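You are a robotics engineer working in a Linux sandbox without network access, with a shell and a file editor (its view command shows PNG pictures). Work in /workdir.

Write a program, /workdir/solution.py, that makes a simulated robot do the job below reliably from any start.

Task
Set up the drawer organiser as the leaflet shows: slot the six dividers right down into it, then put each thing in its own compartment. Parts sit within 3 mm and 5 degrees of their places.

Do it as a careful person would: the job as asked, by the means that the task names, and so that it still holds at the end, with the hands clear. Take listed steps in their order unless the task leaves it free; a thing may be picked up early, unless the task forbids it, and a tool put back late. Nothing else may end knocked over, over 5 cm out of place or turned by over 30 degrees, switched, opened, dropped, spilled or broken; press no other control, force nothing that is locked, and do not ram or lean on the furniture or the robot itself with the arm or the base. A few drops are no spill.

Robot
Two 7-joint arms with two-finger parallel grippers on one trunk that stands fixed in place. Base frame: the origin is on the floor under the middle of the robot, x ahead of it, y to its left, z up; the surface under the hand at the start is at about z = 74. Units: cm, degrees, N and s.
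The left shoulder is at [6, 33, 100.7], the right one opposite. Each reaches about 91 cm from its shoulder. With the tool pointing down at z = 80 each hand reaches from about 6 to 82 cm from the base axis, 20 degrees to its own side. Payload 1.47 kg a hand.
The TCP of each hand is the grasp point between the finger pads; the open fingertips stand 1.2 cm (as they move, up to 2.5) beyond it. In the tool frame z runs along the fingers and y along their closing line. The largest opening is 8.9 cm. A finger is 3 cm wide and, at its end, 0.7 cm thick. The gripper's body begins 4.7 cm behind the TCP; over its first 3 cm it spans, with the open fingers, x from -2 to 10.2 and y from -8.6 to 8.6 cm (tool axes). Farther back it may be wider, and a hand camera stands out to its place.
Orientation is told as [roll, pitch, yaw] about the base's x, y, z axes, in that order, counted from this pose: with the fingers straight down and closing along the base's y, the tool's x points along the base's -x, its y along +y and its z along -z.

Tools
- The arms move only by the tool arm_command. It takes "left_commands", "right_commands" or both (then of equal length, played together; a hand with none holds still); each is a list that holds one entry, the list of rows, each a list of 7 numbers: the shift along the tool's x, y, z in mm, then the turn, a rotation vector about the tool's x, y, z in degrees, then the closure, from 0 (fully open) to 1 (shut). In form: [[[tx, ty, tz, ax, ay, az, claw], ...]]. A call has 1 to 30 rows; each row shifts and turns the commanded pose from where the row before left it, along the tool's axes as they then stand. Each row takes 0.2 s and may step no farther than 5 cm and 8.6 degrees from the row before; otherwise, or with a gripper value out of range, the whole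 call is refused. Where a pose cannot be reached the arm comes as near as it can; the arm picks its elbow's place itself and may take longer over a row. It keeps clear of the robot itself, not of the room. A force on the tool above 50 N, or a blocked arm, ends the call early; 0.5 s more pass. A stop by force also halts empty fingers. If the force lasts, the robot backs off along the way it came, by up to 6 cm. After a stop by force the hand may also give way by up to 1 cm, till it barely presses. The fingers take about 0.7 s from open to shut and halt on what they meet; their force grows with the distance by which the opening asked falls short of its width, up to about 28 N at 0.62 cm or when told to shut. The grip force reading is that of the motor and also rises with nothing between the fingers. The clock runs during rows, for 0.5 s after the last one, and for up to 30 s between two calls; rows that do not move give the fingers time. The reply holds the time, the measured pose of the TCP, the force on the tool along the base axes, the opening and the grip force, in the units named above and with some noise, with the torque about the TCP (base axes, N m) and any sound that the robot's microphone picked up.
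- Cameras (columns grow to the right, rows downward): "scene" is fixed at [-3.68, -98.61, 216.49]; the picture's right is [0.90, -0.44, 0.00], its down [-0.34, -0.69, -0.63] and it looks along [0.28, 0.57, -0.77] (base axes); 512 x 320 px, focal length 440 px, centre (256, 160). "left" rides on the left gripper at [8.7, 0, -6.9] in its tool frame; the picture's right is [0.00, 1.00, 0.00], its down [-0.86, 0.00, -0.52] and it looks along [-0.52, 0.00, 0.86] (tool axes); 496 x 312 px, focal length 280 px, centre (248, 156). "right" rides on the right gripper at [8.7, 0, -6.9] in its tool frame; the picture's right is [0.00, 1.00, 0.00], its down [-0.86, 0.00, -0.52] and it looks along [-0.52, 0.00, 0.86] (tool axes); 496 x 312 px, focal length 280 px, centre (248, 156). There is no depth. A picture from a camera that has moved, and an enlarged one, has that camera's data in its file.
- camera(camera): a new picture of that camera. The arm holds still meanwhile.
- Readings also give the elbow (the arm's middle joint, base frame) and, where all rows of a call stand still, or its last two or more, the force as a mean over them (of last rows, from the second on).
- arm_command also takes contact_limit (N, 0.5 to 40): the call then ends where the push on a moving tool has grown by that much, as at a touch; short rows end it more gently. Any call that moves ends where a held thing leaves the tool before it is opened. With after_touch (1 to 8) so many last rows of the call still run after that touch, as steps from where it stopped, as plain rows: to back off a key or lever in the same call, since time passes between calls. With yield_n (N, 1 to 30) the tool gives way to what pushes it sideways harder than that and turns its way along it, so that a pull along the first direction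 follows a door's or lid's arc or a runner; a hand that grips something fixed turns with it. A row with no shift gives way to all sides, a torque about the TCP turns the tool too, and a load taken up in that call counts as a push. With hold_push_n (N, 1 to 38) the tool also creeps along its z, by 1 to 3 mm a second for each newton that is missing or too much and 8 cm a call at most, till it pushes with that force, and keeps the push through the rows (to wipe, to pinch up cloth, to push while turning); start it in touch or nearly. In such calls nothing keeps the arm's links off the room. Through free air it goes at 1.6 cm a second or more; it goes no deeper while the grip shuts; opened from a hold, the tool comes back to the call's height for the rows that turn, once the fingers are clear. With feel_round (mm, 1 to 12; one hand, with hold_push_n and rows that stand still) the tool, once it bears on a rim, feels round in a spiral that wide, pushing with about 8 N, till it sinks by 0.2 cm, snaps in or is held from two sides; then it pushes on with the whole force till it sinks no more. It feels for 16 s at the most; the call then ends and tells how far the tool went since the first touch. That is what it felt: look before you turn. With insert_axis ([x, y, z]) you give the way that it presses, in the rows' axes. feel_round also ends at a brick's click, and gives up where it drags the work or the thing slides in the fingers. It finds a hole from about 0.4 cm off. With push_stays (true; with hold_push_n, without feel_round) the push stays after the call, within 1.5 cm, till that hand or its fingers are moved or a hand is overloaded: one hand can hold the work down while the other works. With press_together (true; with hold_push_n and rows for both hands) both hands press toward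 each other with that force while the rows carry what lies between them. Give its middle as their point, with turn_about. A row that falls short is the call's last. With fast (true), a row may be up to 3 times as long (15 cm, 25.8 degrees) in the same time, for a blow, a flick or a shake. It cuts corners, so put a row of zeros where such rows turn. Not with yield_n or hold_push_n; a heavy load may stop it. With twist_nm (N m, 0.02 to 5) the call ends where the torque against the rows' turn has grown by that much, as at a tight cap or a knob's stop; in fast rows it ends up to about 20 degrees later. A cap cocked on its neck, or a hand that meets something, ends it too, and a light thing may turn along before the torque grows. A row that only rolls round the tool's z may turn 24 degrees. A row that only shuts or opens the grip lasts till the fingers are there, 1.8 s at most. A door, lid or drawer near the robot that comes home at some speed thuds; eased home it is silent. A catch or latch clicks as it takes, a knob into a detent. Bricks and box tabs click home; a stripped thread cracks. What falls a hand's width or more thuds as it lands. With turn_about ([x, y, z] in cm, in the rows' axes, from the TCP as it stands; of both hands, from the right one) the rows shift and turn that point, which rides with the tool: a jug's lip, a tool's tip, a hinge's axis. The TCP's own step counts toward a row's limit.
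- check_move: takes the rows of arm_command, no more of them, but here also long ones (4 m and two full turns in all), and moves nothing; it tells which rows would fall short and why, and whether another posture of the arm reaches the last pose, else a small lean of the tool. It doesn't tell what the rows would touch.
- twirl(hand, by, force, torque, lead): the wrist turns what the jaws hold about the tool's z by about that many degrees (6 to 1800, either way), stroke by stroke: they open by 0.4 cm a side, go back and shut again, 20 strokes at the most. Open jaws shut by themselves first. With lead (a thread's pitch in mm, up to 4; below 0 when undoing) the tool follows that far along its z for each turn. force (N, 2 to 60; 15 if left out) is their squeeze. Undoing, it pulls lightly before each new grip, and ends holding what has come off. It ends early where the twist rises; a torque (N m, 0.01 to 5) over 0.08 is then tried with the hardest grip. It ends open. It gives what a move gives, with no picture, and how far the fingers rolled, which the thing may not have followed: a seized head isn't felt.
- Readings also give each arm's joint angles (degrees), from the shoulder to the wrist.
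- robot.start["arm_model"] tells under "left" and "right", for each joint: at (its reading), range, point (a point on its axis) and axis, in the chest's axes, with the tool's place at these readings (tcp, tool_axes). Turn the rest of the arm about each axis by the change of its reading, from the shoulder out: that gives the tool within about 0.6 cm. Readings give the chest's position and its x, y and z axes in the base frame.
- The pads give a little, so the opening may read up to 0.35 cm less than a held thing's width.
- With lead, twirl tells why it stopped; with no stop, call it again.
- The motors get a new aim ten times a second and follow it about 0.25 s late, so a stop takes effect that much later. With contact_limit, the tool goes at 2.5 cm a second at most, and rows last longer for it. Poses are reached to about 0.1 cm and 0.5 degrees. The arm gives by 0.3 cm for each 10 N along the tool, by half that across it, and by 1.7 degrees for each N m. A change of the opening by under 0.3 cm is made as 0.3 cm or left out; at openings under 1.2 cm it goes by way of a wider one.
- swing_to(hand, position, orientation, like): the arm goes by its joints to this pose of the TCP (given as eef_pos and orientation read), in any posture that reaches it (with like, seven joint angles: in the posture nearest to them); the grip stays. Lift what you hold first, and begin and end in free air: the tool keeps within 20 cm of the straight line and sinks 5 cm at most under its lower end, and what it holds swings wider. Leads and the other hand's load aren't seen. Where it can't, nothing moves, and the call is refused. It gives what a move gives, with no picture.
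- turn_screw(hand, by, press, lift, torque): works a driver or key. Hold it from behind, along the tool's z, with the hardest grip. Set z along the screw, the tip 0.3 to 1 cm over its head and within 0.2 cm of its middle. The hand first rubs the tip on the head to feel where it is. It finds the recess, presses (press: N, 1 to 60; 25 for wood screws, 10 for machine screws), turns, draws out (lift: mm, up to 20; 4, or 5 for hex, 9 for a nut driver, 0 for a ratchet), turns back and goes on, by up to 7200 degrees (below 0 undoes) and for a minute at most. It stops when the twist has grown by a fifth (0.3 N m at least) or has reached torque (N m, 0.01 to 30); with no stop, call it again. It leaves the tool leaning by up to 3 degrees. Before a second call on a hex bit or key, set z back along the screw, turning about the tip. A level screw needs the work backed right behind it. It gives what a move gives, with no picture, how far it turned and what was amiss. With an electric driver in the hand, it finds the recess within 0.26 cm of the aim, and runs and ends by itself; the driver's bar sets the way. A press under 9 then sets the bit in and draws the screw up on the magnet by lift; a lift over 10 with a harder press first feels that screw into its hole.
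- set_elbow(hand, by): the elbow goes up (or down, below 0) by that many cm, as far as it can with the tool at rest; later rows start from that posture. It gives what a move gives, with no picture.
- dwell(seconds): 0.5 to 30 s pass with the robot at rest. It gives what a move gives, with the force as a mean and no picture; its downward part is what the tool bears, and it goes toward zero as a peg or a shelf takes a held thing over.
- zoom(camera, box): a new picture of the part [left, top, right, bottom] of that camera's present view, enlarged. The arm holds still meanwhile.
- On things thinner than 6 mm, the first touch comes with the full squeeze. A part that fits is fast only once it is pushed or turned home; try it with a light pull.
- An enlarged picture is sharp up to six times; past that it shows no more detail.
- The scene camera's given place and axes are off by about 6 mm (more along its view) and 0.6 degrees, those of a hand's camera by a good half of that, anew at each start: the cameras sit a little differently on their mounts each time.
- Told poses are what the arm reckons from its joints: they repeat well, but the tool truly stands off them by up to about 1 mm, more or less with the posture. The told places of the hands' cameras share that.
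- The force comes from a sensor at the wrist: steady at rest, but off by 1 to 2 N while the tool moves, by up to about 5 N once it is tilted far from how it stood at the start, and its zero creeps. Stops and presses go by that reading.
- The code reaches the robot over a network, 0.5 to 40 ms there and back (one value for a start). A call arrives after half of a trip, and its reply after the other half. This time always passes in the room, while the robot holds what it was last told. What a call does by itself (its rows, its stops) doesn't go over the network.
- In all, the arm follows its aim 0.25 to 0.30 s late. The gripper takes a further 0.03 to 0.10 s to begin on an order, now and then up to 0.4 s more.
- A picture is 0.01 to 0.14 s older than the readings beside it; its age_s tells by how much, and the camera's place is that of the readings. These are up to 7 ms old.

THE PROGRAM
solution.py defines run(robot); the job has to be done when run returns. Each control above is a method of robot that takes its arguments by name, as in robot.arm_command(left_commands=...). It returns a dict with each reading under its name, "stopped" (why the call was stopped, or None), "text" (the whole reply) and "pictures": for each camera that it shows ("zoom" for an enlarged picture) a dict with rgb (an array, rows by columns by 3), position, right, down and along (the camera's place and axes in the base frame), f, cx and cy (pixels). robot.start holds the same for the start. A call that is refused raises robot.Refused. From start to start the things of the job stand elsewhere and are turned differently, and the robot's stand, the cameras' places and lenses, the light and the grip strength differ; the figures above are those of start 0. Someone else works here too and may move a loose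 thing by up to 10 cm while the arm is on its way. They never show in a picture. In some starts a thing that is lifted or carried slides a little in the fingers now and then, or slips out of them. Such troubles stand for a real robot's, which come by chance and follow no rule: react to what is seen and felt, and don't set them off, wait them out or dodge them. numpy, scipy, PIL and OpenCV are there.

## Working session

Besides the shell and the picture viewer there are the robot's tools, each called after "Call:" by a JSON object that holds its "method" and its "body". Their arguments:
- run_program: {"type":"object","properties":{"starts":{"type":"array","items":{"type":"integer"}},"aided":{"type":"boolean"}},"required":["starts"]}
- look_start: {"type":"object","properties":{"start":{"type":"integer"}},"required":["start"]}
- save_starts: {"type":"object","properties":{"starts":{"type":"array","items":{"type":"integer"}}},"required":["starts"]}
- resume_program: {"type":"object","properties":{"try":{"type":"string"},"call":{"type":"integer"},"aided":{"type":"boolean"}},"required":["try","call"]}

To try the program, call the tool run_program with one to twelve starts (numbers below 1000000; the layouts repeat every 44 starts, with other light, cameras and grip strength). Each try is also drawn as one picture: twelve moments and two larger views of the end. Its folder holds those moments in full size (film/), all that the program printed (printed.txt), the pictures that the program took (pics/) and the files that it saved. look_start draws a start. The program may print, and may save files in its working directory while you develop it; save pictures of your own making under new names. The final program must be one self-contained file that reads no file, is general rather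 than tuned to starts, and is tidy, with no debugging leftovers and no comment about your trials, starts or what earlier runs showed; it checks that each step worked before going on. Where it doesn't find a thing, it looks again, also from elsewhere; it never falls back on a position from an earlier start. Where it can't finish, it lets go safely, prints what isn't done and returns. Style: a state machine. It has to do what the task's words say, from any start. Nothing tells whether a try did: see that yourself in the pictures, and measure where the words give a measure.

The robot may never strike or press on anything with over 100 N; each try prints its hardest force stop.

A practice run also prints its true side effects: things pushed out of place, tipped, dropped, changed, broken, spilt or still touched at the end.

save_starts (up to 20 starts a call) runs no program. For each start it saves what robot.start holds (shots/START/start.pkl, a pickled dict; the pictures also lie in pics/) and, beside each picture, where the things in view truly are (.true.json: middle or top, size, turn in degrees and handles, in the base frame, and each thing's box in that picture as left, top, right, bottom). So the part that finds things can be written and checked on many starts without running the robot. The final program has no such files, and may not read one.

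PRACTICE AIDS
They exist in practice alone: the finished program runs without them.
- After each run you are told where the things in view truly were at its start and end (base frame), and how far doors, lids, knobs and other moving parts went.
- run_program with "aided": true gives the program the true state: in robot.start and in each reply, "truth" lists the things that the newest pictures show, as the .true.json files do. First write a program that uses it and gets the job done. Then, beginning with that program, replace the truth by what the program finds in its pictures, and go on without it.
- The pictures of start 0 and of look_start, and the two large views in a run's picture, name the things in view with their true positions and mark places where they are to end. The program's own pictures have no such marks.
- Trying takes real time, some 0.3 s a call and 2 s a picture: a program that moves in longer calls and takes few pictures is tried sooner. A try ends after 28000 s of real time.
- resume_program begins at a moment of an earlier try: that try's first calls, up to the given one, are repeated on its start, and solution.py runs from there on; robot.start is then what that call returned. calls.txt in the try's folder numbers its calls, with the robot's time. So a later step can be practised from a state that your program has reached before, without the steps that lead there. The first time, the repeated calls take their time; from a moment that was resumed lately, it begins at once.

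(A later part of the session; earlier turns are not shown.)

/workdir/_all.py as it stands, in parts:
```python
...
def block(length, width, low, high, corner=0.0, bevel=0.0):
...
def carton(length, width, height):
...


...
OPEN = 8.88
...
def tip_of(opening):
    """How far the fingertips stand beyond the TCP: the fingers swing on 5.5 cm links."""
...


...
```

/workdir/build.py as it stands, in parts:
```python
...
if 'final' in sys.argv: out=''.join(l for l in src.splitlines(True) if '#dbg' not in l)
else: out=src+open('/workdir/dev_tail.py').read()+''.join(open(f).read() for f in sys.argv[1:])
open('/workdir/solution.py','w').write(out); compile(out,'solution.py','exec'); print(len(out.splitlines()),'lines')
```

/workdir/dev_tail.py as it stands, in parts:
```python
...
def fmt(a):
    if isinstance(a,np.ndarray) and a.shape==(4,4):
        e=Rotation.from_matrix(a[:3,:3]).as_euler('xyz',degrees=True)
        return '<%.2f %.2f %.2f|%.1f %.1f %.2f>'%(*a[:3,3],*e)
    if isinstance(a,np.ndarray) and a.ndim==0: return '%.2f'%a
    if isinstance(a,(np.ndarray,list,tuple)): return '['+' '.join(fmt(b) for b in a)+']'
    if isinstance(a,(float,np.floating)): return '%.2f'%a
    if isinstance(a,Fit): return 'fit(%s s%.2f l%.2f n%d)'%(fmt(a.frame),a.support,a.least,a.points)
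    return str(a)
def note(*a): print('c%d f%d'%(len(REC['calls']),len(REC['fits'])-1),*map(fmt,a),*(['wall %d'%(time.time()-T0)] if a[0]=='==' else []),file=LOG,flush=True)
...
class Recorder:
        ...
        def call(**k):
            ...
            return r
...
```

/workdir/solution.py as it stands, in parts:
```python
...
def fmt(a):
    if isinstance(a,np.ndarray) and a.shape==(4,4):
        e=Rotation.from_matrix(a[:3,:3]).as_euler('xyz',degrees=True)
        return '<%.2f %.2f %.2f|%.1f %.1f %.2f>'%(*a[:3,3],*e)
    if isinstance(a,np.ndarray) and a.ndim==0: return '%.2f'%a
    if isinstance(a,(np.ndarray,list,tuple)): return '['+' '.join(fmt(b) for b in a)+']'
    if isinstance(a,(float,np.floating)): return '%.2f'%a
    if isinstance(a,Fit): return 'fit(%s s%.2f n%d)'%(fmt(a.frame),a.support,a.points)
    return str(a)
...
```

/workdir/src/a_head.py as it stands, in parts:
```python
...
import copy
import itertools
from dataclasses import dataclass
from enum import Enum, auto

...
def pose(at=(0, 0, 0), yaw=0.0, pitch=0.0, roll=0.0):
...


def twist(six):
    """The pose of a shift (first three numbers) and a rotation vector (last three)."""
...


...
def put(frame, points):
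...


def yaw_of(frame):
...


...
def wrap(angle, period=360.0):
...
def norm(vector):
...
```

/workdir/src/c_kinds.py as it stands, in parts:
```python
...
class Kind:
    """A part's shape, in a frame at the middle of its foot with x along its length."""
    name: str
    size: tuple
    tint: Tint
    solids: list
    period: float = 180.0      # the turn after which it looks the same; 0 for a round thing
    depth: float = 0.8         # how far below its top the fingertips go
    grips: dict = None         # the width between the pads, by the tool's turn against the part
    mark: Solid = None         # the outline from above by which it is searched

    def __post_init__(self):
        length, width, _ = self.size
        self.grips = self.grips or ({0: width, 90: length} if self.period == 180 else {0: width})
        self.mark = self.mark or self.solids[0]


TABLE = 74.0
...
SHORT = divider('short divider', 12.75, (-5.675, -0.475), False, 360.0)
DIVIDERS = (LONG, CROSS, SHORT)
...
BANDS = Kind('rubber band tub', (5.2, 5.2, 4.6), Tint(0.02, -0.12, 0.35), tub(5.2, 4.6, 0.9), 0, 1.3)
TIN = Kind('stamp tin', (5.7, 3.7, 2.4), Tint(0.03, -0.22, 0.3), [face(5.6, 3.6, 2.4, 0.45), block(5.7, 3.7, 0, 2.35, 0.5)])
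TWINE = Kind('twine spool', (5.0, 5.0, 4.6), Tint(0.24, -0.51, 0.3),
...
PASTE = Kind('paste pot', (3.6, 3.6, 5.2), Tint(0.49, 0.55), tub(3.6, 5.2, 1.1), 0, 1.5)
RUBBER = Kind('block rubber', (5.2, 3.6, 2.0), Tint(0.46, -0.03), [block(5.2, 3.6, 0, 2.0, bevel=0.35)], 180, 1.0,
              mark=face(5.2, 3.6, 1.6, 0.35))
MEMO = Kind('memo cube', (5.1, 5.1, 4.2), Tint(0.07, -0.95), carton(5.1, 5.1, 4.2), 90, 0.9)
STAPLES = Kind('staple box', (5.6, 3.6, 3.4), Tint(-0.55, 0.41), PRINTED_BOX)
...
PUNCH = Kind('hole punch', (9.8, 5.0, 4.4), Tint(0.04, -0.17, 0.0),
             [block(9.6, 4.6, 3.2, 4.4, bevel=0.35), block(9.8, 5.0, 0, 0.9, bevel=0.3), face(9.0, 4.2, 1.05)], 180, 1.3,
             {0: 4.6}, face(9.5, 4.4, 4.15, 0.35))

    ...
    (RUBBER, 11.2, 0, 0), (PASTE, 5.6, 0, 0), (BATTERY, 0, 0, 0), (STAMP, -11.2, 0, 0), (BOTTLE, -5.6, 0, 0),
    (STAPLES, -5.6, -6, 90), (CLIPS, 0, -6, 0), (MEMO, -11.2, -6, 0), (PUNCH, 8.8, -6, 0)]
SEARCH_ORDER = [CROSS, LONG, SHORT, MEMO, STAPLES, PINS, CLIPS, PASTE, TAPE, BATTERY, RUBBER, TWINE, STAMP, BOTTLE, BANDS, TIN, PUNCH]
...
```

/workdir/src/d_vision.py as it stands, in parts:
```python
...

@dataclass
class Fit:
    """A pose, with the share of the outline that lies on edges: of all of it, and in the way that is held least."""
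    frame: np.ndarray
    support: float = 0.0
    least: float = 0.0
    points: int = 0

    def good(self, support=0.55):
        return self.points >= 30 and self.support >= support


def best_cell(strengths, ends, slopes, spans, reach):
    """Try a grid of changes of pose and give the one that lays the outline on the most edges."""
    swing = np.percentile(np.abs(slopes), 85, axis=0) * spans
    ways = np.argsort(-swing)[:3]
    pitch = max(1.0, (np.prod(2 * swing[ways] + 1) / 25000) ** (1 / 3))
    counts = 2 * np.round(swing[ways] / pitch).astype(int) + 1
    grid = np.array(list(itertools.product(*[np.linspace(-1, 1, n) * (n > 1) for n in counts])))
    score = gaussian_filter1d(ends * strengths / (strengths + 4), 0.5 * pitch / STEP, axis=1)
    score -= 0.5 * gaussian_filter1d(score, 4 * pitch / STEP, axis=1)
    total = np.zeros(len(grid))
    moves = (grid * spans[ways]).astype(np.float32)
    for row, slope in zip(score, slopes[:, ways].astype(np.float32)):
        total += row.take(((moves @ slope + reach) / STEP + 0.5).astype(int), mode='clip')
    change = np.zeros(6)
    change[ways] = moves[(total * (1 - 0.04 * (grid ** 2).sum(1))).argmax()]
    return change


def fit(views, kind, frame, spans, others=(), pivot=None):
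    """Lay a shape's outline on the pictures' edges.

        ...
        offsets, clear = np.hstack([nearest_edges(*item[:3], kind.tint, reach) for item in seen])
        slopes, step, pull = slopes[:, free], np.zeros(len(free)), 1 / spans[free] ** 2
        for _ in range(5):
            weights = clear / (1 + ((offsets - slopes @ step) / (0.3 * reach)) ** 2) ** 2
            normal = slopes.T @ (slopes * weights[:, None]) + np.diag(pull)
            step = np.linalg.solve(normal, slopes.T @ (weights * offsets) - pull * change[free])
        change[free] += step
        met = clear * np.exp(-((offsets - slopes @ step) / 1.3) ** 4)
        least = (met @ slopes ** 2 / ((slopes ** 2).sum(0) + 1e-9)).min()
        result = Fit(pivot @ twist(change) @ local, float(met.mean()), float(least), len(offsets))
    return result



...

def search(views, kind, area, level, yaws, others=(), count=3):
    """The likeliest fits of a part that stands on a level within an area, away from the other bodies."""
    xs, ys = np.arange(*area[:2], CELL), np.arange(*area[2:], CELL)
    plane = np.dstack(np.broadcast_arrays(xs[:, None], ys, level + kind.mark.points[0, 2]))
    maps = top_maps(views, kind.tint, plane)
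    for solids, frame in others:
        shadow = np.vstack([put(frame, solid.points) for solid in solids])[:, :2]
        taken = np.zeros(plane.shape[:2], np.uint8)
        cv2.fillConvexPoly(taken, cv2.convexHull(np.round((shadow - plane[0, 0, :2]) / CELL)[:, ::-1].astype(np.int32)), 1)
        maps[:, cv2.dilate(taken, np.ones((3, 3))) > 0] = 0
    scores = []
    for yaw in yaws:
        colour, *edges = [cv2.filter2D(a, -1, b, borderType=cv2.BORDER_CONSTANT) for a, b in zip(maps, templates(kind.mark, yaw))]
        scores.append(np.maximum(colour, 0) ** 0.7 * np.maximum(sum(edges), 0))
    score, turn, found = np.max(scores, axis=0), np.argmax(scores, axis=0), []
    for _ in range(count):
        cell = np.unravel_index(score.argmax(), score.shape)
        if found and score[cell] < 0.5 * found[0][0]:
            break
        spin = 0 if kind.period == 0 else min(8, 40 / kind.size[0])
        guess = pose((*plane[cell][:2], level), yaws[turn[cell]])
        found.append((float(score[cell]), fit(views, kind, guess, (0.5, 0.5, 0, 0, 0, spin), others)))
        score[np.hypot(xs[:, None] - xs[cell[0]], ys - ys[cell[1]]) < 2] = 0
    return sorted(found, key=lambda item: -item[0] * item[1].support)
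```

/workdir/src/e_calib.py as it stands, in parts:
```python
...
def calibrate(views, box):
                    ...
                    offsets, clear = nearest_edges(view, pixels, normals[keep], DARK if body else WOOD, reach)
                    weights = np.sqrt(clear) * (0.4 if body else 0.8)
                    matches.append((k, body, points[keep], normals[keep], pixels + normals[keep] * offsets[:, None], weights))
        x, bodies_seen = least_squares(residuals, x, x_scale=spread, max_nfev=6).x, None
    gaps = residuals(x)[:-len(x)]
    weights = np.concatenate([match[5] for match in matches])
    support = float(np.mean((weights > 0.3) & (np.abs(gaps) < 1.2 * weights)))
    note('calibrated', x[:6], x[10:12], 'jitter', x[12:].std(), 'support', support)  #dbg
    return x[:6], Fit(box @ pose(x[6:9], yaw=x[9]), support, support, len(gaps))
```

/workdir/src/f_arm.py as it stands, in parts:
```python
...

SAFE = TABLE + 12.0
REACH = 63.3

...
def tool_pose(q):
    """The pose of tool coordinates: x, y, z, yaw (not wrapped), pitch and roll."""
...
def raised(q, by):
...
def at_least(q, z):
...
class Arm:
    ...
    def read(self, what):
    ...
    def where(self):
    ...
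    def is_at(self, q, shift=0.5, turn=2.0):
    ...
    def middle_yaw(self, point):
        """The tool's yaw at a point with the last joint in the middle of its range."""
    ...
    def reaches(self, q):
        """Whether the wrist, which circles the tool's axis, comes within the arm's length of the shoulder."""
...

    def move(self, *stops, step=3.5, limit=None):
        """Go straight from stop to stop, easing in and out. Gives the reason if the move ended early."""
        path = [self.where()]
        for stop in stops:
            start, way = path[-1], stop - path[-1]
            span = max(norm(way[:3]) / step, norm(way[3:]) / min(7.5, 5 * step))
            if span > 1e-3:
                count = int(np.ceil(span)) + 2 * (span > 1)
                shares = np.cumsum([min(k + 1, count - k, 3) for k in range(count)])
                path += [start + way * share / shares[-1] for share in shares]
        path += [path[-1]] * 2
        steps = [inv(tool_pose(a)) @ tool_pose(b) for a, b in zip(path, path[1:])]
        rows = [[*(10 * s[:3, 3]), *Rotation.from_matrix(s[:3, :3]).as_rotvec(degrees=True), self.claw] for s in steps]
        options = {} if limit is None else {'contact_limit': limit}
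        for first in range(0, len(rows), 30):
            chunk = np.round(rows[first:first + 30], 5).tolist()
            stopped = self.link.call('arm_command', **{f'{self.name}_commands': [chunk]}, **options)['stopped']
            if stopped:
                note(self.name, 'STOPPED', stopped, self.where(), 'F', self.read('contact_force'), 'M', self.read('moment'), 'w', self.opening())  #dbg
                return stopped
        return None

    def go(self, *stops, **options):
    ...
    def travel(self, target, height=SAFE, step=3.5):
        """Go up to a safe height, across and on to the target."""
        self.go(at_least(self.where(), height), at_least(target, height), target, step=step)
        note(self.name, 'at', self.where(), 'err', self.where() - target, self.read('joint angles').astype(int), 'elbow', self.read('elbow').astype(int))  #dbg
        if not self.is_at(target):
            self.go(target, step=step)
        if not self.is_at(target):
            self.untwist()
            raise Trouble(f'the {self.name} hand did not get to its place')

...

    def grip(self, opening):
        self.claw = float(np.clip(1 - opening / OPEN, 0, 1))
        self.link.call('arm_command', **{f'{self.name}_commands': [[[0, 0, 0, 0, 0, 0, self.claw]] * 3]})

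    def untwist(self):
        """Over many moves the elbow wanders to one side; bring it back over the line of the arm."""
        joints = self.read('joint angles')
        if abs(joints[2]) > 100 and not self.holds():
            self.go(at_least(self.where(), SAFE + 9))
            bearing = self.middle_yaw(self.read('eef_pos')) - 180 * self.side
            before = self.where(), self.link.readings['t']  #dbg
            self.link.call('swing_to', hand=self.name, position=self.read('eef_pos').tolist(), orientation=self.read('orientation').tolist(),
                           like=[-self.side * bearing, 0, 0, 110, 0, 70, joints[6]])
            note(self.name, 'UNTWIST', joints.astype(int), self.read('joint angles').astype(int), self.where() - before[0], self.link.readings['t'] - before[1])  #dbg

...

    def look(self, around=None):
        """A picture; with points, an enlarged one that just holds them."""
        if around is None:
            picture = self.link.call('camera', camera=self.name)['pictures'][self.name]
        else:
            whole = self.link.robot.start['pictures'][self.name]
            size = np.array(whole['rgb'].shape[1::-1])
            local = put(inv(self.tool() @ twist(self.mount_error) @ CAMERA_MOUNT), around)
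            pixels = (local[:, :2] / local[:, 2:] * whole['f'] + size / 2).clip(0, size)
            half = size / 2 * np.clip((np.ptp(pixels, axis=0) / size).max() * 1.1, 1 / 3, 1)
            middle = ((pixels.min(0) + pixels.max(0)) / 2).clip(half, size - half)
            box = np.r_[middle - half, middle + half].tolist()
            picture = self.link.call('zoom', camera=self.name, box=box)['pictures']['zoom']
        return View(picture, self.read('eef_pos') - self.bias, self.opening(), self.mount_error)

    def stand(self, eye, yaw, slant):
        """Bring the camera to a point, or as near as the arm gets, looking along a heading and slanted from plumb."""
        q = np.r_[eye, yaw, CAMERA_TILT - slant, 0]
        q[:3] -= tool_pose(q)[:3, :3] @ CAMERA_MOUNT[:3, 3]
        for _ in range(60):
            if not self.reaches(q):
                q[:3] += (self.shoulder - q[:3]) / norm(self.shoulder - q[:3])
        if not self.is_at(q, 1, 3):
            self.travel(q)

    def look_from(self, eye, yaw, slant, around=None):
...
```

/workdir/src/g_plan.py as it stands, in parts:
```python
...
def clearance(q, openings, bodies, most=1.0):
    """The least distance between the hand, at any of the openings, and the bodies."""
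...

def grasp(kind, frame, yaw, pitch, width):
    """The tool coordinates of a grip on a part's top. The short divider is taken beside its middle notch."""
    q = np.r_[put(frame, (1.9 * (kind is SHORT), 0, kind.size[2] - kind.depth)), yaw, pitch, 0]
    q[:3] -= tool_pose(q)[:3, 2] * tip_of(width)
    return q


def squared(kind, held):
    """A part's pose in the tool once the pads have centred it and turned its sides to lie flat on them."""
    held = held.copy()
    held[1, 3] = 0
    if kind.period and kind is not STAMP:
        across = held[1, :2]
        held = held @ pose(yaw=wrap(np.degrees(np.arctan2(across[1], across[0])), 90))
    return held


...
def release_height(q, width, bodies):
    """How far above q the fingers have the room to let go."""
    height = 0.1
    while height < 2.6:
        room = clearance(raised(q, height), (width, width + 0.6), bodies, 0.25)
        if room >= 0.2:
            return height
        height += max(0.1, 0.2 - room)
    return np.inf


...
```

```bash
cd /workdir && cp -r src src_010 && python - <<'E'
def sub(p,*pairs):
    s=open(p).read()
    for a,b in pairs:
        assert s.count(a)==1,(p,a,s.count(a)); s=s.replace(a,b)
    open(p,'w').write(s)
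sub('src/a_head.py',("import itertools\n","import itertools\nfrom contextlib import suppress\n"))
sub('src/d_vision.py',
('''    """A pose, with the share of the outline that lies on edges: of all of it, and in the way that is held least."""
    frame: np.ndarray
    support: float = 0.0
    least: float = 0.0
    points: int = 0

    def good(self, support=0.55):''','''    """A pose, with the share of the outline that lies on edges, counted for the way in which it is held least."""
    frame: np.ndarray
    support: float = 0.0
    points: int = 0

    def good(self, support=0.4):'''),
('''        least = (met @ slopes ** 2 / ((slopes ** 2).sum(0) + 1e-9)).min()
        result = Fit(pivot @ twist(change) @ local, float(met.mean()), float(least), len(offsets))
''','''        support = (met @ slopes ** 2 / ((slopes ** 2).sum(0) + 1e-9)).min()
        result = Fit(pivot @ twist(change) @ local, float(support), len(offsets))
'''))
sub('src/e_calib.py',("support, support, len(gaps))","support, len(gaps))"),
('''others=(), count=3):''','''others=(), count=12):'''),
('''        if found and score[cell] < 0.5 * found[0][0]:
            break''','''        if found and score[cell] * 0.8 < max(rough * result.support for rough, result in found):
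            break'''),
("ys - ys[cell[1]]) < 2] = 0","ys - ys[cell[1]]) < 3] = 0"))
sub('dev_tail.py',("'fit(%s s%.2f l%.2f n%d)'%(fmt(a.frame),a.support,a.least,a.points)","'fit(%s s%.2f n%d)'%(fmt(a.frame),a.support,a.points)"),("count=3","count=12"))
sub('src/c_kinds.py',
("depth: float = 0.8 ","depth: float = 1.2 "),
("block(5.7, 3.7, 0, 2.35, 0.5)])","block(5.7, 3.7, 0, 2.35, 0.5)],\n           180, 1.1)"),
("bevel=0.35)], 180, 1.0,","bevel=0.35)], 180, 1.1,"),
("carton(5.1, 5.1, 4.2), 90, 0.9)","carton(5.1, 5.1, 4.2), 90)"),
("{0: 4.6}, face","{0: 4.8}, face"),
("(PUNCH, 8.8, -6, 0)","(PUNCH, 8.8, -6.08, 0)"))
s=open('src/f_arm.py').read()
a=s.index("    def untwist(self):"); b=s.index("    def look(self, around=None):")
s=s[:a]+'''    def swing(self, q):
        """Go by the joints, to the posture with the elbow over the line of the arm. Where there is none, stay."""
        middle = self.middle_yaw(q)
        with suppress(Trouble):
            self.link.call('swing_to', hand=self.name, position=(q[:3] + self.bias).tolist(), orientation=[q[5], q[4], wrap(q[3])],
                           like=[180 - self.side * middle, 0, 0, 110, 0, 70, self.side * (q[3] - middle)])
        note(self.name, 'swung', self.where() - q, self.read('joint angles').astype(int))  #dbg

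    def fly(self, target):
        """Take the empty hand to a pose. On long straight moves the elbow would wander aside, so those are swings."""
        aside = abs(self.read('joint angles')[2])
        if aside > 45 or norm((target - self.where())[:2]) > 20:
            if self.where()[2] < HIGH - 1:
                self.go(at_least(self.where(), SAFE), self.within_reach(at_least(self.where(), HIGH)))
            if aside > 70:
                self.swing(self.where())
            self.swing(self.within_reach(at_least(target, HIGH)))
        if not self.is_at(target, 0.2, 1):
            self.travel(target)

    def park(self):
        if not self.is_at(self.rest, 2, 5):
            self.fly(self.rest)

'''+s[b:]
open('src/f_arm.py','w').write(s)
sub('src/f_arm.py',
("SAFE = TABLE + 12.0\n","SAFE, HIGH = TABLE + 12.0, TABLE + 21.0\n"),
("            self.untwist()\n",""),
('''    def move(self, *stops''','''    def within_reach(self, q):
        """The pose, drawn back toward the shoulder as far as need be."""
        q = q.copy()
        for _ in range(60):
            if not self.reaches(q):
                q[:3] += (self.shoulder - q[:3]) / norm(self.shoulder - q[:3])
        return q

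    def move(self, *stops'''),
('''        for _ in range(60):
            if not self.reaches(q):
                q[:3] += (self.shoulder - q[:3]) / norm(self.shoulder - q[:3])
        if not self.is_at(q, 1, 3):
            self.travel(q)
''','''        q = self.within_reach(q)
        if not self.is_at(q, 1, 3):
            self.fly(q)
'''),
('''    def grip(self, opening):
        self.claw = float(np.clip(1 - opening / OPEN, 0, 1))
        self.link.call('arm_command', **{f'{self.name}_commands': [[[0, 0, 0, 0, 0, 0, self.claw]] * 3]})
''','''    def press(self, push, idle, steps, step):
        """Go down in small steps till the force is so much above the idle one. Tells whether it got there."""
        for _ in range(steps):
            self.move(raised(self.where(), -step), step=step, limit=8)
            note('   press', self.where(), 'F', self.read('contact_force') - idle)  #dbg
            if (self.read('contact_force') - idle)[2] > push:
                return True
        return False

    def grip(self, opening):
        self.claw = float(np.clip(1 - opening / OPEN, 0, 1))
        self.link.call('arm_command', **{f'{self.name}_commands': [[[0, 0, 0, 0, 0, 0, self.claw]] * 3]})

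    def open(self):
        if self.claw > 0:
            self.grip(OPEN)

    def let_go(self, opening):
        self.grip(opening)
        self.go(raised(self.where(), 2.0), at_least(raised(self.where(), 2.0), SAFE), step=2.0)
'''))
s=open('src/g_plan.py').read()
a=s.index("def grasp("); b=s.index("def squared(")
s=s[:a]+'''def grasp(kind, frame, yaw, pitch, width, depth):
    """The tool coordinates of a grip on a part's top. The short divider is taken beside its middle notch."""
    q = np.r_[put(frame, (1.9 * (kind is SHORT), 0, kind.size[2] - depth)), yaw, pitch, 0]
    q[:3] -= tool_pose(q)[:3, 2] * tip_of(width)
    return q


def grasps(arm, kind, frame, turn, pitch, width, depth):
    """All such grips, with the tool so turned against the part, that the arm can reach and rise from."""
    yaws = arm.yaws(frame[:3, 3], turn + yaw_of(frame), 180 if kind in DIVIDERS else kind.period or 15)
    grips = [grasp(kind, frame, yaw, pitch, width, depth) for yaw in yaws]
    return [q for q in grips if arm.reaches(q) and arm.reaches(at_least(q, SAFE + 3))]


'''+s[b:]
a=s.index("@dataclass\nclass Plan")
s=s[:a]+'''@dataclass
class Plan:
    cost: float
    arm: Arm
    goal: np.ndarray       # in the organiser
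    width: float
    depth: float
    opening: float
    pick: np.ndarray
    place: np.ndarray


def plan_grip(arms, kind, frame, box, goal, bodies, pitches, depth):
    """The best hand and grip to take a part from where it stands to a goal in the organiser, or None."""
    plans = []
    for pitch, arm, (turn, width) in itertools.product(pitches, arms, kind.grips.items()):
        if plans and abs(pitch) * 0.05 > min(plan.cost for plan in plans):
            break
        picks, places = (grasps(arm, kind, stand, turn, pitch, width, depth) for stand in (frame, box @ goal))
        if not picks or not places:
            continue
        wide = min(width + 1.8, OPEN)
        room = [max((clearance(q, (width, wide), bodies), wide), (0.6 * clearance(q, (width, wide - 1), bodies), wide - 1)) for q in picks]
        falls = [release_height(q, width, bodies) for q in places]
        for (pick, (free, opening)), (place, fall) in itertools.product(zip(picks, room), zip(places, falls)):
            same_end = kind.period < 360 or abs(wrap(place[3] - yaw_of(box @ goal) - pick[3] + yaw_of(frame))) < 90
            if free > 0.06 and fall < np.inf and same_end:
                strain = sum(abs(q[3] - arm.middle_yaw(q)) for q in (pick, place)) + abs(place[3] - pick[3])
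                cost = fall + 0.05 * abs(pitch) + 2 * (1 - free) ** 2 + 0.25 * (width - min(kind.grips.values())) + 0.001 * strain
                plans.append(Plan(cost, arm, goal, width, depth, opening, pick, place))
    return min(plans, key=lambda plan: plan.cost, default=None)
'''
s=s.replace("while height < 2.6:","while height < 2.8:")
open('src/g_plan.py','w').write(s)
E
cat t10.py
```

```text
from lib import *
C=pickle.load(open('cal008.pkl','rb')); F=pickle.load(open('found008.pkl','rb'))
class Rb:
    Refused=ValueError
    start=pickle.load(open('shots/0/start.pkl','rb'))
for f in sorted(glob.glob('runs/008_*/rec.pkl')):
    j=Job(Rb); j.box=C[f,'left'][1]; j.box[2,3]=74; o=[]; t=time.time()
    for p in j.parts:
        if p.kind in DIVIDERS: p.frame=j.box@p.goal
        else: p.frame=F[f,p.kind.name]
    S.note=lambda *a:None
    for p in j.parts[6:]:
        j.part=p
        while True:
            try: j.decide()
            except Trouble: o.append(p.kind.name[:6]+' NONE'); break
            pl=j.plan; b=j.bodies(p)
            o.append('%s:%s%s p%.0f w%.1f+%.1f c%.1f h%.1f y%.0f>%.0f'%(p.kind.name[:7],pl.arm.name[0],'BAY'*(pl.goal is BAY),pl.pick[4],pl.width,pl.opening-pl.width,clearance(pl.pick,(pl.opening,),b),release_height(pl.place,pl.width,b),pl.pick[3],pl.place[3]))
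            p.frame=j.box@pl.goal
            if pl.goal is not BAY or len(o)>30: break
    if f[14:16] in ('8/','12','6/'): print(f[9:16],round(time.time()-t),' | '.join(o))
    else: print(f[9:16],round(time.time()-t),[a for a in o if 'NONE' in a or 'BAY' in a or ' p0 ' not in a])Traceback (most recent call last):
  File "<stdin>", line 25, in <module>
  File "<stdin>", line 4, in sub
AssertionError: ('src/e_calib.py', 'others=(), count=3):', 0)
```

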